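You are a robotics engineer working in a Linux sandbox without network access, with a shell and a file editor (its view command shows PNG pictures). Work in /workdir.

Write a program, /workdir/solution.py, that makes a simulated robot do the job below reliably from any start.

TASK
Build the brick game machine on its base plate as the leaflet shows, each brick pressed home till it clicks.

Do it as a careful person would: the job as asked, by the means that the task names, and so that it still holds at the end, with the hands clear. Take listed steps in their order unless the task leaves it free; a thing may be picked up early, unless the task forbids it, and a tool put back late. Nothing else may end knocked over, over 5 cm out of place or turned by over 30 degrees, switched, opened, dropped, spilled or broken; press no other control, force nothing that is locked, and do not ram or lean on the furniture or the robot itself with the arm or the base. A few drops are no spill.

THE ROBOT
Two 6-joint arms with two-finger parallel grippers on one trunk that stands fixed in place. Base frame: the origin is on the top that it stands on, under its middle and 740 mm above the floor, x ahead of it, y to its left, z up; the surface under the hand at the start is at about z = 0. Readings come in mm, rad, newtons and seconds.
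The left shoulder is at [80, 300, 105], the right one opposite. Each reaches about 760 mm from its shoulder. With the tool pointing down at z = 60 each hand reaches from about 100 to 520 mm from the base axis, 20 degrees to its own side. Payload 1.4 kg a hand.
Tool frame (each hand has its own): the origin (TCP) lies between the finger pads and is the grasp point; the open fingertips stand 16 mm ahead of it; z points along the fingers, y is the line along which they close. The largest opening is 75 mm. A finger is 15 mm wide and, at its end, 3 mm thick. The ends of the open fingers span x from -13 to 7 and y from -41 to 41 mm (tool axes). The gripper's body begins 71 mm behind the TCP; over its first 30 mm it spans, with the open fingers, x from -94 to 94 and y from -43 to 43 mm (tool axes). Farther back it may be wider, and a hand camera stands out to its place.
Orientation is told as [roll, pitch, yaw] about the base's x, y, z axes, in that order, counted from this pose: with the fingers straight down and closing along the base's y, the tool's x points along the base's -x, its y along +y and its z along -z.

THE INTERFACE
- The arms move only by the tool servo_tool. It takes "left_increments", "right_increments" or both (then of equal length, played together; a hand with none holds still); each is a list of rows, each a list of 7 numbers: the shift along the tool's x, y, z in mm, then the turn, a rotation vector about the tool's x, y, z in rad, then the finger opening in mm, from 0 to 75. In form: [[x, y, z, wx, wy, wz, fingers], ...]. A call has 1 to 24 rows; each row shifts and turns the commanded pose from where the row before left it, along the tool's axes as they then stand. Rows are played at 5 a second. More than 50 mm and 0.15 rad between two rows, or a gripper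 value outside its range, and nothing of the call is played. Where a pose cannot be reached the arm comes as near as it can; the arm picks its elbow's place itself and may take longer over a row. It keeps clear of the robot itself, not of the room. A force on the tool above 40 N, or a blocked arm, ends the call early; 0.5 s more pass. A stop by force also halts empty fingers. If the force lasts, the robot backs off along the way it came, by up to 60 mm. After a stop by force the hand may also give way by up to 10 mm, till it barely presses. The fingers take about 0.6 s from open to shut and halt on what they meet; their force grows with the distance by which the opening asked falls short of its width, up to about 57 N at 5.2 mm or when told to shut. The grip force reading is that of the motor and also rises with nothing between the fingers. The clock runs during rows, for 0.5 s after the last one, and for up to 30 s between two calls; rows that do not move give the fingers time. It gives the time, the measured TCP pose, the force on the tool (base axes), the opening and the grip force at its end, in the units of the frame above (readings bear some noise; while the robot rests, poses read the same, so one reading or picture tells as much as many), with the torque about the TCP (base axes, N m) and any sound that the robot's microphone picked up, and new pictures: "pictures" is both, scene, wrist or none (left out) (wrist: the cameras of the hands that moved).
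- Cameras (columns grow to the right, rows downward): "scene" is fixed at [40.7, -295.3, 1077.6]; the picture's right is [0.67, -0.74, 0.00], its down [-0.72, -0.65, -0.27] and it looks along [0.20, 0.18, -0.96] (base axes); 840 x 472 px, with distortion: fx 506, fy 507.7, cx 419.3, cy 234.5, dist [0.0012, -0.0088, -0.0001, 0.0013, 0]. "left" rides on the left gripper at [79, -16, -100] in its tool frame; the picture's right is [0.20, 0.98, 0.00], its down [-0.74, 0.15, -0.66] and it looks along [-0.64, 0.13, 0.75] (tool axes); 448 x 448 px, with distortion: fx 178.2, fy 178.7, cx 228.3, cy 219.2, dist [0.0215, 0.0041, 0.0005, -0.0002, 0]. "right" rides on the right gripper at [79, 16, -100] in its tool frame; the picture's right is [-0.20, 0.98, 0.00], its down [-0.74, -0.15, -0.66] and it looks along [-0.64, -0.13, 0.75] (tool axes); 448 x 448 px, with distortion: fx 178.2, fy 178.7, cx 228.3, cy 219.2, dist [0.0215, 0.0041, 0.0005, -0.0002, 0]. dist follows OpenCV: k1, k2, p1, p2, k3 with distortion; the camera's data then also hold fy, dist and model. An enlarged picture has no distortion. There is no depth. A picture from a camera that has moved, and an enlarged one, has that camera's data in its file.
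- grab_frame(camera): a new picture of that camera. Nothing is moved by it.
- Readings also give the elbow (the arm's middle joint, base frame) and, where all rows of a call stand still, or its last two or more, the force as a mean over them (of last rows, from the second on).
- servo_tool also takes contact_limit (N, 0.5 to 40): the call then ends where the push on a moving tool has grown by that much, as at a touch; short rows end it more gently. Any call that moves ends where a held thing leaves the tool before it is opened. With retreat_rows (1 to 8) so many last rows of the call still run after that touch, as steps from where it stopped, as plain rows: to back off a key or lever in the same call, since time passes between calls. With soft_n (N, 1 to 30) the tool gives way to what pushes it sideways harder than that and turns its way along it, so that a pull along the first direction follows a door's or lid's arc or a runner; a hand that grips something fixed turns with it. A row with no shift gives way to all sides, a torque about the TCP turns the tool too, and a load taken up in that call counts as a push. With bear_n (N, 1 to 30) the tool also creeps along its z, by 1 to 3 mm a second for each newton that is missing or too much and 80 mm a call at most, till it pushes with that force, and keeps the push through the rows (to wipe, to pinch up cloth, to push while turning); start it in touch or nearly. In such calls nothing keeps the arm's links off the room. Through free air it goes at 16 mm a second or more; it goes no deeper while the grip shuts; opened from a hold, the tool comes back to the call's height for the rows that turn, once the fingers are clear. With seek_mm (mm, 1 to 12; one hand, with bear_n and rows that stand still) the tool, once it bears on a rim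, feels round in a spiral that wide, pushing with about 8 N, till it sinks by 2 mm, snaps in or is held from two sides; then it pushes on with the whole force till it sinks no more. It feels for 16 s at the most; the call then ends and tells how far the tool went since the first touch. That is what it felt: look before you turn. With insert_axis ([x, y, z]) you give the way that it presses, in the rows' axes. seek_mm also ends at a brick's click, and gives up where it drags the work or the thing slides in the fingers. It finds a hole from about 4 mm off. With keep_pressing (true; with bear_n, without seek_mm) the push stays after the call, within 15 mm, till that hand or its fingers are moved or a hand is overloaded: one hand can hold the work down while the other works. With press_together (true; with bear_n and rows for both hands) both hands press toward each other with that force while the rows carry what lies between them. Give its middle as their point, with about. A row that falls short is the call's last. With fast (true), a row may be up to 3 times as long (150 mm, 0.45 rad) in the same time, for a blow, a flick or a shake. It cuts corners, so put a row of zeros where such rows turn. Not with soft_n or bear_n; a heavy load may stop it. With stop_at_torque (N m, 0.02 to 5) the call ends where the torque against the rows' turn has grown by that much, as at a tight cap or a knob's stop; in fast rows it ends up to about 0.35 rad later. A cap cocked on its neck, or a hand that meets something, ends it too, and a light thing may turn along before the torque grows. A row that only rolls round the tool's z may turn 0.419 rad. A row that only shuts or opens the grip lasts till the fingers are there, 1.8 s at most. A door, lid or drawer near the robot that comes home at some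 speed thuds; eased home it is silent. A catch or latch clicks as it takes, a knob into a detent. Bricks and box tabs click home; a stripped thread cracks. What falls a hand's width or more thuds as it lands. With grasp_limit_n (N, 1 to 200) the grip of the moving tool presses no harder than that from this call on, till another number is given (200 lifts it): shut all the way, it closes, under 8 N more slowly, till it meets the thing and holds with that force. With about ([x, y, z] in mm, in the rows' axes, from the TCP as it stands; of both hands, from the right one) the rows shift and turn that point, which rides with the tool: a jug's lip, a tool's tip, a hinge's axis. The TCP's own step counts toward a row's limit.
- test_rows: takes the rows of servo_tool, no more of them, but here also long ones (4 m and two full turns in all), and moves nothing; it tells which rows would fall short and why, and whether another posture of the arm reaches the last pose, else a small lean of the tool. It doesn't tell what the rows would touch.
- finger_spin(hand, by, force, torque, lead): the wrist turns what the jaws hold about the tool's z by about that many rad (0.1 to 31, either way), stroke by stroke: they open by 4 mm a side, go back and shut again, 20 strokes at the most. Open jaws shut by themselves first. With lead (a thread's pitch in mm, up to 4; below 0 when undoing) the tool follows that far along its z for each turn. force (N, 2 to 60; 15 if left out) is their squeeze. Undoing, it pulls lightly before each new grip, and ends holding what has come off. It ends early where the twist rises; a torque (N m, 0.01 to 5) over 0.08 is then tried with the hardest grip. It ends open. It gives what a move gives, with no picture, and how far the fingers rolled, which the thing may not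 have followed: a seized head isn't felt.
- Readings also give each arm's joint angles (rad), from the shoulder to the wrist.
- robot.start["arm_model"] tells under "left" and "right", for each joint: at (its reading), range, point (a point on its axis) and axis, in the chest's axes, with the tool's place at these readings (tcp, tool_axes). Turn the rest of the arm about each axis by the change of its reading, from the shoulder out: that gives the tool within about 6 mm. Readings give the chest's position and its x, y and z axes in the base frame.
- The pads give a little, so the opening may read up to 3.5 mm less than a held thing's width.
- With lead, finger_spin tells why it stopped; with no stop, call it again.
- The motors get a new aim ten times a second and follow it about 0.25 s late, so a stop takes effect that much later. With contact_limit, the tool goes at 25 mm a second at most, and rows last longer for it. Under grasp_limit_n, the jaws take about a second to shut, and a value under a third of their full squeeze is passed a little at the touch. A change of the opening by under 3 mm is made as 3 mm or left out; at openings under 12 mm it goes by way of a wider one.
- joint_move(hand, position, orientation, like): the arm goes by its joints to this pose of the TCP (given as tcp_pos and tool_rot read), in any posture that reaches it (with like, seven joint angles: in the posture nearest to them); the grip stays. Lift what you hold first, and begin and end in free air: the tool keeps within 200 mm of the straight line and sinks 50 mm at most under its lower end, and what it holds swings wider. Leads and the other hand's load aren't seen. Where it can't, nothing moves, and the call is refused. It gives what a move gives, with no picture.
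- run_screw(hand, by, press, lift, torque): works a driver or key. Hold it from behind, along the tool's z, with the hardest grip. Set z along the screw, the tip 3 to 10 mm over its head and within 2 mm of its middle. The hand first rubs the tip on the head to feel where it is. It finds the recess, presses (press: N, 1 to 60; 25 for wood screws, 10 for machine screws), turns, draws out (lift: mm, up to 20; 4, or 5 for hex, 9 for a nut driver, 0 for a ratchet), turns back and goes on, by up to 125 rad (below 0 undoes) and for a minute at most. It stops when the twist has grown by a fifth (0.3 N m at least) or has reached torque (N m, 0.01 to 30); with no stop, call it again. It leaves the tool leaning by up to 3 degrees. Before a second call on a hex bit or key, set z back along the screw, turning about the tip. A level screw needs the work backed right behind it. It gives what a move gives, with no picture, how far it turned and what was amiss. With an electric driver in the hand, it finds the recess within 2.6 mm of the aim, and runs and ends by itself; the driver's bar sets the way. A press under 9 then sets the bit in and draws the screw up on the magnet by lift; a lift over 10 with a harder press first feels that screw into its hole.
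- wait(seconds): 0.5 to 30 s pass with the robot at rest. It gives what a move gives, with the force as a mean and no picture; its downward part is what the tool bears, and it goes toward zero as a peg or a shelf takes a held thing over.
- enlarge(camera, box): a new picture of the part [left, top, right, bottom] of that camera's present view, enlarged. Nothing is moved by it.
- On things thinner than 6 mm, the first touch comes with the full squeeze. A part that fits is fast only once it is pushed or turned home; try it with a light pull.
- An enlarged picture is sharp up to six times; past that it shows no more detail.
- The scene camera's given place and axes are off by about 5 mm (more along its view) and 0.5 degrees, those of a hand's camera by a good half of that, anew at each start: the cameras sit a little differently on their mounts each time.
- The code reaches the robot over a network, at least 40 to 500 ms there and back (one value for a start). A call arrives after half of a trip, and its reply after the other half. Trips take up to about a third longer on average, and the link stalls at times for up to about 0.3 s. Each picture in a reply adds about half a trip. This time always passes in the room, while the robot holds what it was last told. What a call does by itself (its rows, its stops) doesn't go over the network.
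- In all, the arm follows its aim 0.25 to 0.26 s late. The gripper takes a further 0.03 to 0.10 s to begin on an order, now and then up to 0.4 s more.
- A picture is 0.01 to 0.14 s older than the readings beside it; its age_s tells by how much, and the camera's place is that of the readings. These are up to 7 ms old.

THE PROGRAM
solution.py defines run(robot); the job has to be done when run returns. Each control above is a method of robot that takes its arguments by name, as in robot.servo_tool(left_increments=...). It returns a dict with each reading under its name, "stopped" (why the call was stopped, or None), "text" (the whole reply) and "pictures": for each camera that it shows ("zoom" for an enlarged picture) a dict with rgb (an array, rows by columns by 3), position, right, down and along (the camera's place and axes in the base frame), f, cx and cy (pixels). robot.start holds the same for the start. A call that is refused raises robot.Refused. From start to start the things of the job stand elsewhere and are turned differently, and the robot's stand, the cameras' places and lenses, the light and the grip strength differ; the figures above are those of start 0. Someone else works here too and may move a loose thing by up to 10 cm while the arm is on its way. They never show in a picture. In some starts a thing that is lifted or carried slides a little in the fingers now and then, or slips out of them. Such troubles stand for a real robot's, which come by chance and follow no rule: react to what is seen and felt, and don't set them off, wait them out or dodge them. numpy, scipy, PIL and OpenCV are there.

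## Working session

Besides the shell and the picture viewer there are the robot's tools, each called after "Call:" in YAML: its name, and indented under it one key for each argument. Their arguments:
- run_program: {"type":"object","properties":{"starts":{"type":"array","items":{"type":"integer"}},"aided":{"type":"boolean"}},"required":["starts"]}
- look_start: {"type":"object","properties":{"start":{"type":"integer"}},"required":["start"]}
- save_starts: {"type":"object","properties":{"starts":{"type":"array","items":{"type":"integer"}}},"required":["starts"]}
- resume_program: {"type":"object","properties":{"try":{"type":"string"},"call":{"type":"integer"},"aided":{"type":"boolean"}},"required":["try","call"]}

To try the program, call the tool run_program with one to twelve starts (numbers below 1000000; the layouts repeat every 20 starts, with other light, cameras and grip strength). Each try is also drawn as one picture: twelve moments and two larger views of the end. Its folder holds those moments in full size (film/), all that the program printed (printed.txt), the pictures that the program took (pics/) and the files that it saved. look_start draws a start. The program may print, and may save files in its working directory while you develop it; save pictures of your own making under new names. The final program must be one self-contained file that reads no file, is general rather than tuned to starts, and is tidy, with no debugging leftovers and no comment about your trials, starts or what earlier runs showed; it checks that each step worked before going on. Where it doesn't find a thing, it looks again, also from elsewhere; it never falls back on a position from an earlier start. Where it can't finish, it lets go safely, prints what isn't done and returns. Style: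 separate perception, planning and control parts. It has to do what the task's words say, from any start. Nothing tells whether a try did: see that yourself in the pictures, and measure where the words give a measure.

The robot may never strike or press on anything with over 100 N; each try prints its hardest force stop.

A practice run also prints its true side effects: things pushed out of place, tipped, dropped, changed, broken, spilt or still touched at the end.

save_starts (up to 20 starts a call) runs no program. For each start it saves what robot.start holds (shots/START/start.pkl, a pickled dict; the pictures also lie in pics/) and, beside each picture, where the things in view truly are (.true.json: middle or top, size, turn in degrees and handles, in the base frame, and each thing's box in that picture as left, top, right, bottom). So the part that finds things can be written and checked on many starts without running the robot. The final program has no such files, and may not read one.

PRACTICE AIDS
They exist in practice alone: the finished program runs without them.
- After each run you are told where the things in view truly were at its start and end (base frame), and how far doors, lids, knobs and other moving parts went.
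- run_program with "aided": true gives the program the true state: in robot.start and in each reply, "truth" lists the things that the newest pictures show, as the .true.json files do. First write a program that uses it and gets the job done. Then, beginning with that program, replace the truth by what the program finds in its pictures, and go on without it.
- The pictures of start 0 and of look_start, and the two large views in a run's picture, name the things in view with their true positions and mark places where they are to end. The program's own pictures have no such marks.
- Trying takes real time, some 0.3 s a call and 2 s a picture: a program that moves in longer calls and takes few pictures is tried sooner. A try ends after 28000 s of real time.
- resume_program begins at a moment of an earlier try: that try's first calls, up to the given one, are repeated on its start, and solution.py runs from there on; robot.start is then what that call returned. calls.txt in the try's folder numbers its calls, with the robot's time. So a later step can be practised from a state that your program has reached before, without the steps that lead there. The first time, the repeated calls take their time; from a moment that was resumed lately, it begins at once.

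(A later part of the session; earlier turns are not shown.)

Call:
run_program:
  starts: [1400,1402,1404,1406,1407,1409,1411,1413,1414,1416,1417,1419]

```text
start 1400: the program ran to its end; ended at 1492 s after 1241 calls; force stops 0; side effects: none; picture: runs/071_start1400/film.png
truly, at the start (base frame, mm): grey base plate middle [312.0, -235.0, 14.0], turned -80.0 degrees; purple two-by-four brick middle [379.0, 136.0, 21.0], turned 146.0 degrees; purple two-by-four brick middle [501.0, 166.0, 21.0], turned -173.0 degrees; black two-by-two brick middle [336.0, -119.0, 21.0], turned 75.0 degrees; purple two-by-four brick middle [506.0, 18.0, 21.0], turned 79.0 degrees; purple one-by-two brick middle [89.0, -455.0, 12.0], turned 110.0 degrees; purple one-by-two brick middle [200.0, -288.0, 8.0], turned -95.0 degrees; purple two-by-four brick middle [486.0, -87.0, 21.0], turned -148.0 degrees; purple two-by-four brick middle [216.0, 164.0, 17.0], turned -91.0 degrees; purple one-by-four brick middle [229.0, -538.0, 21.0], turned 55.0 degrees; teal two-by-four sloped brick middle [368.0, -458.0, 21.0], turned 128.0 degrees; black two-by-four building plate middle [387.0, -106.0, 14.0], turned -88.0 degrees; red round brick middle [211.0, 17.0, 8.0], turned 88.0 degrees; white one-by-two building plate middle [156.0, -57.0, 5.0], turned -43.0 degrees; teal two-by-four brick middle [371.0, -546.0, 21.0], turned -122.0 degrees; purple one-by-four brick middle [261.0, -129.0, 21.0], turned 0.0 degrees
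truly, at the end (base frame, mm): grey base plate middle [311.0, -229.0, 14.0], turned -79.0 degrees; purple two-by-four brick middle [327.0, -226.0, 46.0], turned 101.0 degrees; purple two-by-four brick middle [314.0, -245.0, 66.0], turned -169.0 degrees; black two-by-two brick middle [295.0, -233.0, 46.0], turned 101.0 degrees; purple two-by-four brick middle [308.0, -214.0, 66.0], turned 11.0 degrees; purple one-by-two brick middle [291.0, -209.0, 46.0], turned 11.0 degrees; purple two-by-four brick middle [327.0, -226.0, 27.0], turned -79.0 degrees; purple two-by-four brick middle [295.0, -233.0, 27.0], turned 101.0 degrees; purple one-by-four brick middle [335.0, -225.0, 123.0], turned 101.0 degrees; teal two-by-four sloped brick middle [311.0, -229.0, 85.0], turned -169.0 degrees; black two-by-four building plate middle [280.0, -236.0, 78.0], turned -79.0 degrees; red round brick middle [267.0, -214.0, 91.0], turned -132.0 degrees; white one-by-two building plate middle [275.0, -253.0, 85.0], turned -79.0 degrees; teal two-by-four brick middle [327.0, -226.0, 104.0], turned -79.0 degrees; purple one-by-four brick middle [335.0, -225.0, 85.0], turned 101.0 degrees; yellow two-by-four brick middle [311.0, -229.0, 123.0], turned 101.0 degrees
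Step 2: the purple 2x4 brick is on
Step 2: the purple 2x4 brick is on
Step 3: the purple 2x4 brick is on
Step 3: the black 2x2 brick is on
Step 4: the purple 1x2 brick is on
Setback: the purple 1x2 brick does not lie as it was seen before
Step 4: the purple 1x2 brick is on
Setback: the purple 2x4 brick does not lie as it was seen before
Step 5: the purple 2x4 brick is on
Step 5: the purple 2x4 brick is on
Step 6: the purple 1x4 brick is on
Step 6: the teal sloped brick is on
Step 7: the black 2x4 plate is on
Step 8: the white 1x2 plate is on
Step 8: the red round brick is on
Step 9: the teal 2x4 brick is on
Step 10: the purple 1x4 brick is on
Step 10: the yellow 2x4 brick is on
Step 11: the purple 2x4 plate is on

start 1402: the program ran to its end; ended at 2019 s after 1335 calls; force stops 0; side effects: none; picture: runs/071_start1402/film.png
truly, at the start (base frame, mm): grey base plate middle [340.0, -116.0, 14.0], turned -88.0 degrees; purple two-by-four brick middle [438.0, 128.0, 21.0], turned 87.0 degrees; purple two-by-four brick middle [443.0, 301.0, 18.0], turned 143.0 degrees; black two-by-two brick middle [330.0, -11.0, 21.0], turned 81.0 degrees; purple two-by-four brick middle [264.0, 306.0, 12.0], turned -3.0 degrees; purple one-by-two brick middle [303.0, -430.0, 21.0], turned -151.0 degrees; purple one-by-two brick middle [173.0, -194.0, 12.0], turned 88.0 degrees; purple two-by-four brick middle [457.0, -51.0, 21.0], turned -81.0 degrees; purple two-by-four brick middle [334.0, 63.0, 21.0], turned -70.0 degrees; teal two-by-four sloped brick middle [457.0, -388.0, 21.0], turned 108.0 degrees; black two-by-four building plate middle [396.0, -223.0, 14.0], turned -54.0 degrees; red round brick middle [100.0, 133.0, 12.0], turned -161.0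 degrees; white one-by-two building plate middle [270.0, -219.0, 14.0], turned 167.0 degrees; teal two-by-four brick middle [340.0, -363.0, 21.0], turned 89.0 degrees; purple one-by-four brick middle [262.0, 21.0, 21.0], turned -29.0 degrees; yellow two-by-four brick middle [317.0, -500.0, 21.0], turned 134.0 degrees
truly, at the end (base frame, mm): grey base plate middle [343.0, -119.0, 14.0], turned -86.0 degrees; purple two-by-four brick middle [327.0, -120.0, 27.0], turned 94.0 degrees; purple two-by-four brick middle [344.0, -134.0, 66.0], turned 4.0 degrees; black two-by-two brick middle [327.0, -120.0, 46.0], turned 4.0 degrees; purple two-by-four brick middle [342.0, -103.0, 66.0], turned -176.0 degrees; purple one-by-two brick middle [325.0, -96.0, 46.0], turned 4.0 degrees; purple one-by-two brick middle [328.0, -144.0, 46.0], turned 4.0 degrees; purple two-by-four brick middle [359.0, -117.0, 46.0], turned -86.0 degrees; purple two-by-four brick middle [359.0, -117.0, 27.0], turned -86.0 degrees; purple one-by-four brick middle [367.0, -117.0, 123.0], turned -86.0 degrees; teal two-by-four sloped brick middle [343.0, -119.0, 85.0], turned -176.0 degrees; black two-by-four building plate middle [311.0, -121.0, 78.0], turned -86.0 degrees; red round brick middle [301.0, -97.0, 91.0], turned -175.0 degrees; white one-by-two building plate middle [304.0, -137.0, 85.0], turned 94.0 degrees; teal two-by-four brick middle [359.0, -117.0, 104.0], turned -86.0 degrees; purple one-by-four brick middle [367.0, -117.0, 85.0], turned 94.0 degrees
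Step 2: the purple 2x4 brick is on
Setback: the purple 2x4 brick does not lie as it was seen before
Step 2: the purple 2x4 brick is on
Step 3: the purple 2x4 brick is on
Step 3: the black 2x2 brick is on
Step 4: the purple 1x2 brick is on
Step 4: the purple 1x2 brick is on
Step 5: the purple 2x4 brick is on
Step 5: the purple 2x4 brick is on
Step 6: the purple 1x4 brick is on
Step 6: the teal sloped brick is on
Step 7: the black 2x4 plate is on
Step 8: the white 1x2 plate is on
Step 8: the red round brick is on
Step 9: the teal 2x4 brick is on
Setback: a part of the model has come loose
Step 10: the purple 1x4 brick is on
Step 10: the yellow 2x4 brick is on
Step 11: the purple 2x4 plate is on

start 1404: the program ran to its end; ended at 1637 s after 1347 calls; force stops 0; side effects: none; picture: runs/071_start1404/film.png
truly, at the start (base frame, mm): grey base plate middle [381.0, -220.0, 14.0], turned -79.0 degrees; purple two-by-four brick middle [344.0, 196.0, 17.0], turned -180.0 degrees; purple two-by-four brick middle [508.0, 108.0, 21.0], turned -21.0 degrees; black two-by-two brick middle [340.0, 131.0, 21.0], turned 77.0 degrees; purple two-by-four brick middle [457.0, 201.0, 18.0], turned 73.0 degrees; purple one-by-two brick middle [94.0, -429.0, 12.0], turned 9.0 degrees; purple one-by-two brick middle [135.0, -310.0, 12.0], turned 59.0 degrees; purple two-by-four brick middle [489.0, -247.0, 21.0], turned -84.0 degrees; purple two-by-four brick middle [363.0, -84.0, 21.0], turned 48.0 degrees; purple one-by-four brick middle [151.0, -543.0, 12.0], turned 91.0 degrees; teal two-by-four sloped brick middle [418.0, -545.0, 21.0], turned -175.0 degrees; black two-by-four building plate middle [383.0, -462.0, 14.0], turned 125.0 degrees; red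 round brick middle [113.0, -54.0, 12.0], turned 41.0 degrees; white one-by-two building plate middle [154.0, -9.0, 5.0], turned -173.0 degrees; teal two-by-four brick middle [359.0, -343.0, 21.0], turned 89.0 degrees; yellow two-by-four brick middle [347.0, -557.0, 21.0], turned -9.0 degrees
truly, at the end (base frame, mm): grey base plate middle [382.0, -220.0, 14.0], turned -78.0 degrees; purple two-by-four brick middle [398.0, -216.0, 46.0], turned -78.0 degrees; purple two-by-four brick middle [386.0, -235.0, 66.0], turned 12.0 degrees; black two-by-two brick middle [367.0, -223.0, 46.0], turned 12.0 degrees; purple two-by-four brick middle [379.0, -204.0, 66.0], turned -168.0 degrees; purple one-by-two brick middle [362.0, -200.0, 46.0], turned -168.0 degrees; purple one-by-two brick middle [372.0, -247.0, 46.0], turned 12.0 degrees; purple two-by-four brick middle [367.0, -223.0, 27.0], turned -78.0 degrees; purple two-by-four brick middle [398.0, -216.0, 27.0], turned 102.0 degrees; purple one-by-four brick middle [406.0, -215.0, 85.0], turned 102.0 degrees; teal two-by-four sloped brick middle [383.0, -220.0, 85.0], turned -168.0 degrees; black two-by-four building plate middle [351.0, -227.0, 79.0], turned 102.0 degrees; red round brick middle [338.0, -205.0, 91.0], turned -36.0 degrees; white one-by-two building plate middle [347.0, -244.0, 85.0], turned 103.0 degrees; teal two-by-four brick middle [398.0, -216.0, 104.0], turned 102.0 degrees; purple one-by-four brick middle [406.0, -215.0, 123.0], turned -78.0 degrees
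Step 2: the purple 2x4 brick is on
Setback: the purple 2x4 brick does not lie as it was seen before
Step 2: the purple 2x4 brick is on
Step 3: the purple 2x4 brick is on
Step 3: the black 2x2 brick is on
Step 4: the purple 1x2 brick is on
Step 4: the purple 1x2 brick is on
Step 5: the purple 2x4 brick is on
Step 5: the purple 2x4 brick is on
Step 6: the purple 1x4 brick is on
Step 6: the teal sloped brick is on
Step 7: the black 2x4 plate is on
Setback: a part of the model has come loose
Step 8: the white 1x2 plate is on
Step 8: the red round brick is on
Step 9: the teal 2x4 brick is on
Step 10: the purple 1x4 brick is on
Step 10: the yellow 2x4 brick is on
Step 11: the purple 2x4 plate is on

start 1406: the program ran to its end; ended at 1807 s after 1312 calls; force stops 0; side effects: none; picture: runs/071_start1406/film.png
truly, at the start (base frame, mm): grey base plate middle [271.0, -157.0, 14.0], turned -178.0 degrees; purple two-by-four brick middle [481.0, 171.0, 19.0], turned -112.0 degrees; purple two-by-four brick middle [341.0, 217.0, 21.0], turned -137.0 degrees; black two-by-two brick middle [292.0, -36.0, 21.0], turned -127.0 degrees; purple two-by-four brick middle [392.0, 293.0, 17.0], turned 1.0 degrees; purple one-by-two brick middle [249.0, -450.0, 21.0], turned -39.0 degrees; purple one-by-two brick middle [137.0, -86.0, 12.0], turned -26.0 degrees; purple two-by-four brick middle [403.0, -129.0, 21.0], turned 18.0 degrees; purple two-by-four brick middle [272.0, 98.0, 21.0], turned 92.0 degrees; teal two-by-four sloped brick middle [286.0, -373.0, 21.0], turned 27.0 degrees; black two-by-four building plate middle [345.0, -301.0, 14.0], turned -169.0 degrees; red round brick middle [161.0, -235.0, 8.0], turned -92.0 degrees; white one-by-two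 building plate middle [196.0, 225.0, 14.0], turned 168.0 degrees; teal two-by-four brick middle [271.0, -271.0, 21.0], turned 93.0 degrees; purple one-by-four brick middle [81.0, 146.0, 12.0], turned -159.0 degrees; yellow two-by-four brick middle [370.0, -373.0, 21.0], turned 47.0 degrees
truly, at the end (base frame, mm): grey base plate middle [273.0, -147.0, 14.0], turned -176.0 degrees; purple two-by-four brick middle [274.0, -163.0, 66.0], turned -176.0 degrees; purple two-by-four brick middle [289.0, -146.0, 46.0], turned 94.0 degrees; purple two-by-four brick middle [272.0, -131.0, 66.0], turned -177.0 degrees; purple one-by-two brick middle [256.0, -124.0, 46.0], turned 4.0 degrees; purple two-by-four brick middle [289.0, -146.0, 27.0], turned 94.0 degrees; purple two-by-four brick middle [257.0, -148.0, 27.0], turned 94.0 degrees; purple one-by-four brick middle [297.0, -145.0, 85.0], turned -87.0 degrees; teal two-by-four sloped brick middle [273.0, -147.0, 85.0], turned -176.0 degrees; black two-by-four building plate middle [241.0, -149.0, 78.0], turned -86.0 degrees; red round brick middle [232.0, -125.0, 91.0], turned 11.0 degrees; white one-by-two building plate middle [234.0, -165.0, 85.0], turned -86.0 degrees; teal two-by-four brick middle [289.0, -146.0, 104.0], turned -87.0 degrees; purple one-by-four brick middle [297.0, -145.0, 123.0], turned -87.0 degrees; yellow two-by-four brick middle [273.0, -147.0, 123.0], turned 93.0 degrees; purple two-by-four building plate middle [289.0, -146.0, 136.0], turned -87.0 degrees
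Step 2: the purple 2x4 brick is on
Step 2: the purple 2x4 brick is on
Step 3: the purple 2x4 brick is on
Step 3: the black 2x2 brick is on
Step 4: the purple 1x2 brick is on
Step 4: the purple 1x2 brick is on
Step 5: the purple 2x4 brick is on
Step 5: the purple 2x4 brick is on
Step 6: the purple 1x4 brick is on
Step 6: the teal sloped brick is on
Step 7: the black 2x4 plate is on
Step 8: the white 1x2 plate is on
Step 8: the red round brick is on
Step 9: the teal 2x4 brick is on
Step 10: the purple 1x4 brick is on
Step 10: the yellow 2x4 brick is on
Step 11: the purple 2x4 plate is on

start 1407: the program ran to its end; ended at 1543 s after 1106 calls; force stops 0; side effects: none; picture: runs/071_start1407/film.png
truly, at the start (base frame, mm): grey base plate middle [383.0, 57.0, 14.0], turned -72.0 degrees; purple two-by-four brick middle [446.0, 385.0, 21.0], turned 73.0 degrees; purple two-by-four brick middle [336.0, 501.0, 16.0], turned 178.0 degrees; black two-by-two brick middle [375.0, 184.0, 21.0], turned 111.0 degrees; purple two-by-four brick middle [482.0, 464.0, 21.0], turned 151.0 degrees; purple one-by-two brick middle [258.0, -248.0, 21.0], turned 93.0 degrees; purple one-by-two brick middle [132.0, 6.0, 12.0], turned -158.0 degrees; purple two-by-four brick middle [474.0, 280.0, 21.0], turned 66.0 degrees; purple two-by-four brick middle [351.0, 297.0, 21.0], turned -132.0 degrees; purple one-by-four brick middle [111.0, -152.0, 12.0], turned -98.0 degrees; teal two-by-four sloped brick middle [445.0, -173.0, 21.0], turned -172.0 degrees; black two-by-four building plate middle [378.0, -66.0, 14.0], turned -89.0 degrees; red round brick middle [227.0, 112.0, 21.0], turned 77.0 degrees; white one-by-two building plate middle [245.0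, 34.0, 14.0], turned -85.0 degrees; teal two-by-four brick middle [314.0, -65.0, 21.0], turned 92.0 degrees; purple one-by-four brick middle [233.0, 160.0, 21.0], turned 166.0 degrees
truly, at the end (base frame, mm): grey base plate middle [328.0, 92.0, 14.0], turned -69.0 degrees; purple two-by-four brick middle [313.0, 86.0, 27.0], turned 111.0 degrees; purple two-by-four brick middle [334.0, 77.0, 66.0], turned 21.0 degrees; black two-by-two brick middle [313.0, 86.0, 46.0], turned 111.0 degrees; purple two-by-four brick middle [322.0, 107.0, 66.0], turned -159.0 degrees; purple one-by-two brick middle [304.0, 108.0, 46.0], turned -159.0 degrees; purple two-by-four brick middle [343.0, 98.0, 46.0], turned -69.0 degrees; purple two-by-four brick middle [343.0, 97.0, 27.0], turned 111.0 degrees; purple one-by-four brick middle [351.0, 101.0, 123.0], turned -69.0 degrees; teal two-by-four sloped brick middle [328.0, 92.0, 85.0], turned -159.0 degrees; black two-by-four building plate middle [298.0, 80.0, 78.0], turned -69.0 degrees; red round brick middle [282.0, 100.0, 91.0], turned -171.0 degrees; white one-by-two building plate middle [296.0, 62.0, 85.0], turned -69.0 degrees; teal two-by-four brick middle [343.0, 98.0, 104.0], turned 111.0 degrees; purple one-by-four brick middle [350.0, 100.0, 85.0], turned 111.0 degrees; yellow two-by-four brick middle [328.0, 92.0, 123.0], turned 111.0 degrees
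Setback: the base plate was moved while it was measured
Step 2: the purple 2x4 brick is on
Step 2: the purple 2x4 brick is on
Step 3: the purple 2x4 brick is on
Step 3: the black 2x2 brick is on
Step 4: the purple 1x2 brick is on
Step 4: the purple 1x2 brick is on
Step 5: the purple 2x4 brick is on
Step 5: the purple 2x4 brick is on
Step 6: the purple 1x4 brick is on
Step 6: the teal sloped brick is on
Step 7: the black 2x4 plate is on
Step 8: the white 1x2 plate is on
Step 8: the red round brick is on
Step 9: the teal 2x4 brick is on
Step 10: the purple 1x4 brick is on
Step 10: the yellow 2x4 brick is on
Step 11: the purple 2x4 plate is on

start 1409: the program ran to its end; ended at 1592 s after 1365 calls; force stops 0; side effects: none; picture: runs/071_start1409/film.png
truly, at the start (base frame, mm): grey base plate middle [362.0, -28.0, 14.0], turned 39.0 degrees; purple two-by-four brick middle [371.0, 323.0, 21.0], turned 16.0 degrees; purple two-by-four brick middle [473.0, 171.0, 21.0], turned 75.0 degrees; black two-by-two brick middle [367.0, 101.0, 21.0], turned -92.0 degrees; purple two-by-four brick middle [523.0, 305.0, 21.0], turned 62.0 degrees; purple one-by-two brick middle [243.0, -346.0, 21.0], turned -141.0 degrees; purple one-by-two brick middle [191.0, -85.0, 12.0], turned -126.0 degrees; purple two-by-four brick middle [513.0, -108.0, 21.0], turned -97.0 degrees; purple two-by-four brick middle [326.0, 210.0, 21.0], turned 168.0 degrees; purple one-by-four brick middle [207.0, -430.0, 17.0], turned 130.0 degrees; teal two-by-four sloped brick middle [410.0, -349.0, 21.0], turned -46.0 degrees; black two-by-four building plate middle [406.0, -166.0, 14.0], turned 74.0 degrees; red round brick middle [135.0, 144.0, 12.0], turned -172.0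 degrees; white one-by-two building plate middle [138.0, -135.0, 5.0], turned -75.0 degrees; teal two-by-four brick middle [318.0, -173.0, 21.0], turned 155.0 degrees; purple one-by-four brick middle [179.0, 106.0, 12.0], turned -170.0 degrees
truly, at the end (base frame, mm): grey base plate middle [366.0, -11.0, 14.0], turned 47.0 degrees; purple two-by-four brick middle [355.0, 0.0, 27.0], turned 47.0 degrees; purple two-by-four brick middle [378.0, -22.0, 46.0], turned -133.0 degrees; black two-by-two brick middle [355.0, 0.0, 46.0], turned -133.0 degrees; purple two-by-four brick middle [377.0, 1.0, 66.0], turned -43.0 degrees; purple one-by-two brick middle [338.0, -18.0, 46.0], turned -43.0 degrees; purple two-by-four brick middle [356.0, -23.0, 66.0], turned -43.0 degrees; purple two-by-four brick middle [378.0, -22.0, 27.0], turned -133.0 degrees; purple one-by-four brick middle [384.0, -27.0, 123.0], turned 48.0 degrees; teal two-by-four sloped brick middle [367.0, -11.0, 85.0], turned 137.0 degrees; black two-by-four building plate middle [343.0, 11.0, 78.0], turned 47.0 degrees; red round brick middle [353.0, 34.0, 91.0], turned -125.0 degrees; white one-by-two building plate middle [326.0, 4.0, 85.0], turned 47.0 degrees; teal two-by-four brick middle [378.0, -22.0, 104.0], turned -132.0 degrees; purple one-by-four brick middle [384.0, -27.0, 85.0], turned -133.0 degrees; yellow two-by-four brick middle [367.0, -11.0, 123.0], turned 47.0 degrees
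Step 2: the purple 2x4 brick is on
Step 2: the purple 2x4 brick is on
Step 3: the purple 2x4 brick is on
Step 3: the black 2x2 brick is on
Step 4: the purple 1x2 brick is on
Step 4: the purple 1x2 brick is on
Step 5: the purple 2x4 brick is on
Step 5: the purple 2x4 brick is on
Step 6: the purple 1x4 brick is on
Step 6: the teal sloped brick is on
Step 7: the black 2x4 plate is on
Setback: a part of the model has come loose
Step 8: the white 1x2 plate is on
Step 8: the red round brick is on
Step 9: the teal 2x4 brick is on
Step 10: the purple 1x4 brick is on
Step 10: the yellow 2x4 brick is on
Step 11: the purple 2x4 plate is on

start 1411: the program ran to its end; ended at 1841 s after 1288 calls; force stops 0; side effects: none; picture: runs/071_start1411/film.png
truly, at the start (base frame, mm): grey base plate middle [330.0, -62.0, 14.0], turned 86.0 degrees; purple two-by-four brick middle [445.0, 290.0, 20.0], turned -124.0 degrees; purple two-by-four brick middle [371.0, 275.0, 21.0], turned 90.0 degrees; black two-by-two brick middle [399.0, 34.0, 21.0], turned -59.0 degrees; purple two-by-four brick middle [520.0, 167.0, 21.0], turned 84.0 degrees; purple one-by-two brick middle [288.0, -460.0, 21.0], turned 150.0 degrees; purple one-by-two brick middle [199.0, -23.0, 8.0], turned -92.0 degrees; purple two-by-four brick middle [481.0, 71.0, 21.0], turned -3.0 degrees; purple two-by-four brick middle [427.0, 190.0, 21.0], turned -37.0 degrees; purple one-by-four brick middle [96.0, -459.0, 12.0], turned 2.0 degrees; teal two-by-four sloped brick middle [313.0, -387.0, 21.0], turned -174.0 degrees; black two-by-four building plate middle [335.0, -201.0, 14.0], turned 65.0 degrees; red round brick middle [187.0, -228.0, 12.0], turned -60.0 degrees; white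 one-by-two building plate middle [218.0, 132.0, 12.0], turned 170.0 degrees; teal two-by-four brick middle [488.0, -348.0, 21.0], turned 131.0 degrees; purple one-by-four brick middle [230.0, 214.0, 21.0], turned 118.0 degrees
truly, at the end (base frame, mm): grey base plate middle [332.0, -62.0, 14.0], turned 86.0 degrees; purple two-by-four brick middle [333.0, -47.0, 66.0], turned 176.0 degrees; purple two-by-four brick middle [316.0, -61.0, 27.0], turned 86.0 degrees; purple two-by-four brick middle [331.0, -78.0, 66.0], turned -4.0 degrees; purple two-by-four brick middle [348.0, -64.0, 46.0], turned -94.0 degrees; purple two-by-four brick middle [348.0, -64.0, 27.0], turned -94.0 degrees; purple one-by-four brick middle [356.0, -64.0, 85.0], turned 86.0 degrees; teal two-by-four sloped brick middle [332.0, -62.0, 85.0], turned 176.0 degrees; black two-by-four building plate middle [300.0, -60.0, 78.0], turned 86.0 degrees; red round brick middle [294.0, -36.0, 91.0], turned 31.0 degrees; white one-by-two building plate middle [291.0, -75.0, 85.0], turned 86.0 degrees; teal two-by-four brick middle [348.0, -64.0, 104.0], turned -94.0 degrees; purple one-by-four brick middle [356.0, -64.0, 123.0], turned 86.0 degrees; yellow two-by-four brick middle [332.0, -62.0, 123.0], turned -94.0 degrees; purple two-by-four building plate middle [348.0, -64.0, 136.0], turned 86.0 degrees; beige project board middle [375.0, -115.0, 5.0], turned -90.0 degrees
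Setback: the base plate was moved while it was measured
Step 2: the purple 2x4 brick is on
Step 2: the purple 2x4 brick is on
Step 3: the purple 2x4 brick is on
Step 3: the black 2x2 brick is on
Step 4: the purple 1x2 brick is on
Step 4: the purple 1x2 brick is on
Step 5: the purple 2x4 brick is on
Step 5: the purple 2x4 brick is on
Step 6: the purple 1x4 brick is on
Step 6: the teal sloped brick is on
Step 7: the black 2x4 plate is on
Step 8: the white 1x2 plate is on
Step 8: the red round brick is on
Step 9: the teal 2x4 brick is on
Step 10: the purple 1x4 brick is on
Step 10: the yellow 2x4 brick is on
Step 11: the purple 2x4 plate is on

start 1413: the program ran to its end; ended at 2254 s after 1367 calls; force stops 0; side effects: none; picture: runs/071_start1413/film.png
truly, at the start (base frame, mm): grey base plate middle [399.0, 40.0, 14.0], turned -32.0 degrees; purple two-by-four brick middle [330.0, 429.0, 21.0], turned -58.0 degrees; purple two-by-four brick middle [394.0, 280.0, 21.0], turned 76.0 degrees; black two-by-two brick middle [325.0, 324.0, 21.0], turned -135.0 degrees; purple two-by-four brick middle [247.0, 432.0, 21.0], turned -155.0 degrees; purple one-by-two brick middle [215.0, -273.0, 17.0], turned -33.0 degrees; purple one-by-two brick middle [205.0, -91.0, 8.0], turned 59.0 degrees; purple two-by-four brick middle [485.0, 227.0, 21.0], turned -4.0 degrees; purple two-by-four brick middle [489.0, 410.0, 21.0], turned -135.0 degrees; purple one-by-four brick middle [235.0, -338.0, 21.0], turned 79.0 degrees; teal two-by-four sloped brick middle [320.0, -214.0, 21.0], turned 0.0 degrees; black two-by-four building plate middle [432.0, -225.0, 14.0], turned 180.0 degrees; red round brick middle [309.0, 197.0, 21.0], turned 166.0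 degrees; white one-by-two building plate middle [200.0, 160.0, 5.0], turned 30.0 degrees; teal two-by-four brick middle [321.0, -116.0, 21.0], turned 93.0 degrees; purple one-by-four brick middle [279.0, 153.0, 21.0], turned -22.0 degrees
truly, at the end (base frame, mm): grey base plate middle [399.0, 44.0, 14.0], turned -34.0 degrees; purple two-by-four brick middle [412.0, 35.0, 27.0], turned -124.0 degrees; purple two-by-four brick middle [412.0, 35.0, 46.0], turned -124.0 degrees; black two-by-two brick middle [386.0, 53.0, 46.0], turned -124.0 degrees; purple two-by-four brick middle [386.0, 53.0, 27.0], turned 56.0 degrees; purple one-by-two brick middle [372.0, 33.0, 46.0], turned -34.0 degrees; purple two-by-four brick middle [408.0, 57.0, 66.0], turned -34.0 degrees; purple two-by-four brick middle [390.0, 31.0, 66.0], turned 146.0 degrees; purple one-by-four brick middle [419.0, 31.0, 85.0], turned -124.0 degrees; teal two-by-four sloped brick middle [399.0, 44.0, 85.0], turned 146.0 degrees; black two-by-four building plate middle [373.0, 62.0, 78.0], turned -124.0 degrees; red round brick middle [379.0, 86.0, 91.0], turned 170.0 degrees; white one-by-two building plate middle [357.0, 53.0, 85.0], turned 56.0 degrees; teal two-by-four brick middle [412.0, 35.0, 104.0], turned 56.0 degrees; purple one-by-four brick middle [419.0, 30.0, 123.0], turned 56.0 degrees; yellow two-by-four brick middle [399.0, 44.0, 123.0], turned -124.0 degrees
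Step 2: the purple 2x4 brick is on
Step 2: the purple 2x4 brick is on
Step 3: the purple 2x4 brick is on
Step 3: the black 2x2 brick is on
Step 4: the purple 1x2 brick is on
Step 4: the purple 1x2 brick is on
Step 5: the purple 2x4 brick is on
Step 5: the purple 2x4 brick is on
Step 6: the purple 1x4 brick is on
Step 6: the teal sloped brick is on
Step 7: the black 2x4 plate is on
Step 8: the white 1x2 plate is on
Step 8: the red round brick is on
Step 9: the teal 2x4 brick is on
Step 10: the purple 1x4 brick is on
Step 10: the yellow 2x4 brick is on
Setback: the purple 2x4 plate does not lie as it was seen before
Step 11: the purple 2x4 plate is on

start 1414: the program ran to its end; ended at 1913 s after 1418 calls; force stops 1, the hardest at 40 N; side effects: none; picture: runs/071_start1414/film.png
truly, at the start (base frame, mm): grey base plate middle [382.0, -222.0, 14.0], turned -18.0 degrees; purple two-by-four brick middle [320.0, 88.0, 21.0], turned 54.0 degrees; purple two-by-four brick middle [382.0, -112.0, 21.0], turned 82.0 degrees; black two-by-two brick middle [395.0, 35.0, 21.0], turned -146.0 degrees; purple two-by-four brick middle [473.0, 82.0, 21.0], turned 143.0 degrees; purple one-by-two brick middle [192.0, -554.0, 12.0], turned 143.0 degrees; purple one-by-two brick middle [218.0, -268.0, 8.0], turned 104.0 degrees; purple two-by-four brick middle [484.0, -18.0, 21.0], turned 118.0 degrees; purple two-by-four brick middle [326.0, -7.0, 21.0], turned 93.0 degrees; purple one-by-four brick middle [99.0, -515.0, 12.0], turned -52.0 degrees; teal two-by-four sloped brick middle [447.0, -551.0, 21.0], turned 9.0 degrees; black two-by-four building plate middle [479.0, -465.0, 14.0], turned 163.0 degrees; white one-by-two building plate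 middle [150.0, -291.0, 5.0], turned 11.0 degrees; teal two-by-four brick middle [395.0, -313.0, 21.0], turned 3.0 degrees; purple one-by-four brick middle [205.0, -24.0, 8.0], turned 84.0 degrees; yellow two-by-four brick middle [360.0, -476.0, 21.0], turned -103.0 degrees
truly, at the end (base frame, mm): grey base plate middle [391.0, -221.0, 14.0], turned -19.0 degrees; purple two-by-four brick middle [406.0, -227.0, 46.0], turned 71.0 degrees; purple two-by-four brick middle [376.0, -216.0, 27.0], turned 71.0 degrees; black two-by-two brick middle [376.0, -216.0, 46.0], turned 161.0 degrees; purple two-by-four brick middle [386.0, -236.0, 66.0], turned 161.0 degrees; purple one-by-two brick middle [384.0, -193.0, 46.0], turned -19.0 degrees; purple one-by-two brick middle [368.0, -239.0, 46.0], turned -19.0 degrees; purple two-by-four brick middle [406.0, -227.0, 27.0], turned 71.0 degrees; purple one-by-four brick middle [414.0, -229.0, 85.0], turned 71.0 degrees; teal two-by-four sloped brick middle [391.0, -221.0, 85.0], turned 161.0 degrees; black two-by-four building plate middle [361.0, -211.0, 78.0], turned -109.0 degrees; red round brick middle [361.0, -186.0, 91.0], turned -81.0 degrees; white one-by-two building plate middle [348.0, -224.0, 85.0], turned -109.0 degrees; teal two-by-four brick middle [406.0, -227.0, 104.0], turned -109.0 degrees; purple one-by-four brick middle [414.0, -229.0, 123.0], turned -109.0 degrees; yellow two-by-four brick middle [391.0, -221.0, 123.0], turned -109.0 degrees
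Step 2: the purple 2x4 brick is on
Step 2: the purple 2x4 brick is on
Step 3: the purple 2x4 brick is on
Step 3: the black 2x2 brick is on
Step 4: the purple 1x2 brick is on
Step 4: the purple 1x2 brick is on
Step 5: the purple 2x4 brick is on
Step 5: the purple 2x4 brick is on
Step 6: the purple 1x4 brick is on
Step 6: the teal sloped brick is on
Step 7: the black 2x4 plate is on
Step 8: the white 1x2 plate is on
Step 8: the red round brick is on
Setback: the teal 2x4 brick was lost from sight
Step 9: the teal 2x4 brick is on
Step 10: the purple 1x4 brick is on
Step 10: the yellow 2x4 brick is on
Step 11: the purple 2x4 plate is on

start 1416: the program ran to its end; ended at 2533 s after 1775 calls; force stops 0; side effects: none; picture: runs/071_start1416/film.png
truly, at the start (base frame, mm): grey base plate middle [265.0, -69.0, 14.0], turned -111.0 degrees; purple two-by-four brick middle [398.0, 352.0, 17.0], turned 9.0 degrees; purple two-by-four brick middle [277.0, 342.0, 19.0], turned 125.0 degrees; purple two-by-four brick middle [465.0, 215.0, 21.0], turned -3.0 degrees; purple one-by-two brick middle [211.0, -308.0, 21.0], turned -97.0 degrees; purple one-by-two brick middle [161.0, -268.0, 17.0], turned 149.0 degrees; purple two-by-four brick middle [409.0, 101.0, 21.0], turned 129.0 degrees; purple two-by-four brick middle [272.0, 154.0, 21.0], turned 92.0 degrees; purple one-by-four brick middle [154.0, -437.0, 8.0], turned 78.0 degrees; teal two-by-four sloped brick middle [434.0, -305.0, 21.0], turned 84.0 degrees; black two-by-four building plate middle [286.0, -331.0, 14.0], turned 91.0 degrees; red round brick middle [147.0, 53.0, 8.0], turned 88.0 degrees; white one-by-two building plate middle [165.0, -5.0, 11.0], turned 132.0 degrees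; teal two-by-four brick middle [371.0, -404.0, 21.0], turned -123.0 degrees; purple one-by-four brick middle [131.0, 103.0, 12.0], turned 3.0 degrees; yellow two-by-four brick middle [353.0, -194.0, 21.0], turned -41.0 degrees
truly, at the end (base frame, mm): grey base plate middle [274.0, -69.0, 14.0], turned -114.0 degrees; purple two-by-four brick middle [281.0, -54.0, 66.0], turned 156.0 degrees; purple two-by-four brick middle [268.0, -83.0, 66.0], turned -24.0 degrees; purple two-by-four brick middle [289.0, -75.0, 46.0], turned -114.0 degrees; purple one-by-two brick middle [250.0, -84.0, 46.0], turned 156.0 degrees; purple two-by-four brick middle [289.0, -75.0, 27.0], turned 66.0 degrees; purple two-by-four brick middle [260.0, -62.0, 27.0], turned 66.0 degrees; purple one-by-four brick middle [297.0, -79.0, 123.0], turned -114.0 degrees; teal two-by-four sloped brick middle [275.0, -69.0, 85.0], turned 156.0 degrees; black two-by-four building plate middle [245.0, -56.0, 78.0], turned 66.0 degrees; red round brick middle [248.0, -31.0, 91.0], turned 177.0 degrees; white one-by-two building plate middle [232.0, -67.0, 85.0], turned -114.0 degrees; teal two-by-four brick middle [289.0, -75.0, 104.0], turned -114.0 degrees; purple one-by-four brick middle [296.0, -79.0, 85.0], turned -114.0 degrees; yellow two-by-four brick middle [275.0, -69.0, 123.0], turned -114.0 degrees; purple two-by-four building plate middle [289.0, -75.0, 136.0], turned 66.0 degrees
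Step 2: the purple 2x4 brick is on
Step 2: the purple 2x4 brick is on
Step 3: the purple 2x4 brick is on
Step 3: the black 2x2 brick is on
Step 4: the purple 1x2 brick is on
Step 4: the purple 1x2 brick is on
Setback: the purple 2x4 brick does not lie as it was seen before
Step 5: the purple 2x4 brick is on
Step 5: the purple 2x4 brick is on
Step 6: the purple 1x4 brick is on
Step 6: the teal sloped brick is on
Step 7: the black 2x4 plate is on
Step 8: the white 1x2 plate is on
Step 8: the red round brick is on
Step 9: the teal 2x4 brick is on
Step 10: the purple 1x4 brick is on
Step 10: the yellow 2x4 brick is on
Step 11: the purple 2x4 plate is on
Not confirmed: 1 of the parts gave no click, even when pressed again

start 1417: the program ran to its end; ended at 1516 s after 1193 calls; force stops 0; side effects: none; picture: runs/071_start1417/film.png
truly, at the start (base frame, mm): grey base plate middle [371.0, -239.0, 14.0], turned 160.0 degrees; purple two-by-four brick middle [338.0, 85.0, 21.0], turned -150.0 degrees; purple two-by-four brick middle [451.0, 192.0, 19.0], turned -65.0 degrees; black two-by-two brick middle [314.0, -114.0, 21.0], turned -57.0 degrees; purple two-by-four brick middle [516.0, 83.0, 21.0], turned 101.0 degrees; purple one-by-two brick middle [309.0, -589.0, 21.0], turned 92.0 degrees; purple one-by-two brick middle [277.0, -394.0, 21.0], turned -106.0 degrees; purple two-by-four brick middle [498.0, -55.0, 21.0], turned 77.0 degrees; purple two-by-four brick middle [260.0, 212.0, 17.0], turned -45.0 degrees; purple one-by-four brick middle [119.0, -494.0, 12.0], turned 75.0 degrees; teal two-by-four sloped brick middle [459.0, -472.0, 21.0], turned 173.0 degrees; black two-by-four building plate middle [336.0, -373.0, 14.0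], turned 73.0 degrees; red round brick middle [209.0, 122.0, 8.0], turned 90.0 degrees; white one-by-two building plate middle [191.0, -91.0, 5.0], turned 87.0 degrees; teal two-by-four brick middle [404.0, -59.0, 21.0], turned -3.0 degrees; purple one-by-four brick middle [209.0, 34.0, 18.0], turned 138.0 degrees
truly, at the end (base frame, mm): grey base plate middle [374.0, -243.0, 14.0], turned 157.0 degrees; purple two-by-four brick middle [389.0, -249.0, 27.0], turned -113.0 degrees; purple two-by-four brick middle [368.0, -258.0, 66.0], turned -23.0 degrees; black two-by-two brick middle [359.0, -237.0, 46.0], turned -113.0 degrees; purple two-by-four brick middle [389.0, -249.0, 46.0], turned 67.0 degrees; purple one-by-two brick middle [350.0, -259.0, 46.0], turned 157.0 degrees; purple one-by-two brick middle [369.0, -215.0, 46.0], turned -23.0 degrees; purple two-by-four brick middle [359.0, -237.0, 27.0], turned 67.0 degrees; purple one-by-four brick middle [396.0, -252.0, 85.0], turned -113.0 degrees; teal two-by-four sloped brick middle [374.0, -243.0, 85.0], turned 157.0 degrees; black two-by-four building plate middle [345.0, -231.0, 79.0], turned 67.0 degrees; red round brick middle [347.0, -205.0, 91.0], turned 63.0 degrees; white one-by-two building plate middle [331.0, -242.0, 85.0], turned 67.0 degrees; teal two-by-four brick middle [389.0, -249.0, 104.0], turned 67.0 degrees; purple one-by-four brick middle [396.0, -252.0, 123.0], turned 67.0 degrees; yellow two-by-four brick middle [374.0, -243.0, 123.0], turned -113.0 degrees
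Step 2: the purple 2x4 brick is on
Step 2: the purple 2x4 brick is on
Step 3: the purple 2x4 brick is on
Step 3: the black 2x2 brick is on
Step 4: the purple 1x2 brick is on
Step 4: the purple 1x2 brick is on
Step 5: the purple 2x4 brick is on
Step 5: the purple 2x4 brick is on
Step 6: the purple 1x4 brick is on
Step 6: the teal sloped brick is on
Setback: the black 2x4 plate does not lie as it was seen before
Step 7: the black 2x4 plate is on
Step 8: the white 1x2 plate is on
Step 8: the red round brick is on
Step 9: the teal 2x4 brick is on
Step 10: the purple 1x4 brick is on
Step 10: the yellow 2x4 brick is on
Step 11: the purple 2x4 plate is on

start 1419: the program ran to its end; ended at 1756 s after 1162 calls; force stops 0; side effects: none; picture: runs/071_start1419/film.png
truly, at the start (base frame, mm): grey base plate middle [366.0, 6.0, 14.0], turned 68.0 degrees; purple two-by-four brick middle [426.0, 350.0, 21.0], turned -15.0 degrees; purple two-by-four brick middle [238.0, 382.0, 21.0], turned 162.0 degrees; black two-by-two brick middle [313.0, 110.0, 21.0], turned 118.0 degrees; purple two-by-four brick middle [500.0, 312.0, 21.0], turned -110.0 degrees; purple one-by-two brick middle [302.0, -390.0, 21.0], turned -2.0 degrees; purple one-by-two brick middle [240.0, 25.0, 21.0], turned 174.0 degrees; purple two-by-four brick middle [508.0, 31.0, 21.0], turned 114.0 degrees; purple two-by-four brick middle [322.0, 204.0, 21.0], turned 92.0 degrees; purple one-by-four brick middle [209.0, -234.0, 12.0], turned -86.0 degrees; teal two-by-four sloped brick middle [319.0, -286.0, 21.0], turned -26.0 degrees; black two-by-four building plate middle [466.0, -260.0, 14.0], turned 15.0 degrees; red round brick middle [114.0, 186.0, 12.0], turned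 128.0 degrees; white one-by-two building plate middle [170.0, -126.0, 5.0], turned -71.0 degrees; teal two-by-four brick middle [363.0, -165.0, 21.0], turned -78.0 degrees; purple one-by-four brick middle [239.0, 129.0, 21.0], turned -125.0 degrees
truly, at the end (base frame, mm): grey base plate middle [363.0, 7.0, 14.0], turned 66.0 degrees; purple two-by-four brick middle [377.0, 0.0, 27.0], turned -114.0 degrees; purple two-by-four brick middle [377.0, 0.0, 46.0], turned 66.0 degrees; black two-by-two brick middle [348.0, 13.0, 46.0], turned 66.0 degrees; purple two-by-four brick middle [369.0, 21.0, 66.0], turned 156.0 degrees; purple one-by-two brick middle [338.0, -9.0, 46.0], turned 156.0 degrees; purple two-by-four brick middle [356.0, -8.0, 66.0], turned -24.0 degrees; purple two-by-four brick middle [348.0, 13.0, 27.0], turned 66.0 degrees; purple one-by-four brick middle [385.0, -3.0, 123.0], turned -114.0 degrees; teal two-by-four sloped brick middle [363.0, 7.0, 85.0], turned 156.0 degrees; black two-by-four building plate middle [333.0, 20.0, 78.0], turned 66.0 degrees; red round brick middle [336.0, 45.0, 91.0], turned -168.0 degrees; white one-by-two building plate middle [320.0, 8.0, 85.0], turned 66.0 degrees; teal two-by-four brick middle [377.0, 0.0, 104.0], turned -114.0 degrees; purple one-by-four brick middle [385.0, -3.0, 85.0], turned -114.0 degrees; yellow two-by-four brick middle [363.0, 6.0, 123.0], turned 66.0 degrees
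Step 2: the purple 2x4 brick is on
Step 2: the purple 2x4 brick is on
Step 3: the purple 2x4 brick is on
Step 3: the black 2x2 brick is on
Step 4: the purple 1x2 brick is on
Step 4: the purple 1x2 brick is on
Step 5: the purple 2x4 brick is on
Step 5: the purple 2x4 brick is on
Step 6: the purple 1x4 brick is on
Step 6: the teal sloped brick is on
Step 7: the black 2x4 plate is on
Step 8: the white 1x2 plate is on
Step 8: the red round brick is on
Step 9: the teal 2x4 brick is on
Step 10: the purple 1x4 brick is on
Step 10: the yellow 2x4 brick is on
Step 11: the purple 2x4 plate is on
```

```bash
cd /workdir && cat src/[0-8]*.py | cmp - solution.py && echo "solution.py is the clean build"; cat tmp/last.py; python3 tmp/last.py 071; ls runs/071_start1416 runs/071_start1416/film; head -c 1500 runs/071_start1416/calls.txt; for d in runs/071_start*; do echo $d $(grep -o -i "click\|pop\|thud" $d/calls.txt | sort | uniq -c); done
```

```text
solution.py is the clean build
import sys,glob,cv2,numpy as np
ims=[]
for d in sorted(glob.glob(f'/workdir/runs/{sys.argv[1]}_*')):
    n=sum('enlarge' in l for l in open(d+'/calls.txt'))
    fs=sorted(glob.glob(d+'/pics/*_zoom.png'),key=lambda f:int(f.split('/')[-1].split('_')[0]))
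    print(d,n,len(fs),fs[-1].split('/')[-1])
    im=cv2.resize(cv2.imread(fs[-1])[::-1,::-1].copy(),(380,380),interpolation=cv2.INTER_AREA)
    for col,w in(((0,0,0),3),((255,255,255),1)):cv2.putText(im,d.split('start')[-1],(2,16),0,.6,col,w,cv2.LINE_AA)
    ims.append(im)
while len(ims)%4: ims.append(ims[0]*0)
cv2.imwrite('/workdir/tmp/a.png',np.vstack([np.hstack(ims[i:i+4]) for i in range(0,len(ims),4)]))
/workdir/runs/071_start1400 335 335 1299_zoom.png
/workdir/runs/071_start1402 343 343 1398_zoom.png
/workdir/runs/071_start1404 345 345 1409_zoom.png
/workdir/runs/071_start1406 331 331 1374_zoom.png
/workdir/runs/071_start1407 315 315 1166_zoom.png
/workdir/runs/071_start1409 346 346 1424_zoom.png
/workdir/runs/071_start1411 337 337 1351_zoom.png
/workdir/runs/071_start1413 340 340 1432_zoom.png
/workdir/runs/071_start1414 354 354 1483_zoom.png
/workdir/runs/071_start1416 390 390 1843_zoom.png
/workdir/runs/071_start1417 314 314 1252_zoom.png
/workdir/runs/071_start1419 304 304 1223_zoom.png
runs/071_start1416:
calls.txt
film
film.png
pics
printed.txt
solution.py

runs/071_start1416/film:
00_0s.png
01_51s.png
02_99s.png
03_251s.png
04_386s.png
05_590s.png
06_823s.png
07_1012s.png
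08_1249s.png
09_1705s.png
10_2136s.png
11_2533s.png
1 0.9 s joint_move
2 3.4 s servo_tool
3 4.2 s joint_move
4 5.7 s servo_tool
5 5.9 s enlarge
6 8.3 s servo_tool
7 9.2 s joint_move
8 11.5 s servo_tool
9 11.7 s enlarge
10 18.7 s servo_tool
11 18.9 s enlarge
12 22.3 s servo_tool
13 22.4 s enlarge
14 25.2 s servo_tool
15 25.4 s enlarge
16 28.3 s servo_tool
17 28.5 s enlarge
18 30.8 s servo_tool
19 31.0 s enlarge
20 32.8 s servo_tool
21 32.9 s enlarge
22 38.6 s servo_tool
23 39.8 s servo_tool
24 40.0 s enlarge
25 42.6 s servo_tool
26 42.8 s enlarge
27 45.6 s servo_tool
28 45.7 s enlarge
29 48.7 s servo_tool
30 48.9 s enlarge
31 51.1 s servo_tool
32 51.3 s enlarge
33 53.5 s servo_tool
34 53.6 s enlarge
35 57.0 s servo_tool
36 57.1 s enlarge
37 61.7 s servo_tool
38 62.5 s joint_move
39 67.6 s servo_tool
40 67.8 s enlarge
41 69.4 s servo_tool
42 69.5 s enlarge
43 71.7 s servo_tool
44 71.9 s enlarge
45 75.1 s servo_tool
46 75.2 s enlarge
47 80.2 s servo_tool
48 80.3 s enlarge
49 83.0 s servo_tool
50 83.1 s enlarge
51 86.9 s servo_tool
52 87.0 s enlarge
53 90.2 s servo_tool
54 90.4 s enlarge
55 92.3 s servo_tool
56 92.5 s enlarge
57 94.7 s servo_tool
58 94.8 s enlarge
59 96.8 s servo_tool
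60 97.0 s enlarge
61 99.3 s servo_tool
62 99.5 s enlarge
63 109.5 s servo_tool
64 110.8 s servo_tool
65 111.0 s enlarge
66 113.9 s servo_tool
67 114.1 s enlarge
68 119.6 s servo_tool
69 119.8 s enlarge
70 124.4 s servo_tool
71 124.5 s enlarge
72 127.5 s servo_tool
73 127.8 s enlarge
74 131.5 s servo_tool
75 131.7 s enlarge
76 136.9 s servo_tool
77 13runs/071_start1400
runs/071_start1402
runs/071_start1404
runs/071_start1406
runs/071_start1407
runs/071_start1409
runs/071_start1411
runs/071_start1413
runs/071_start1414
runs/071_start1416
runs/071_start1417
runs/071_start1419
```

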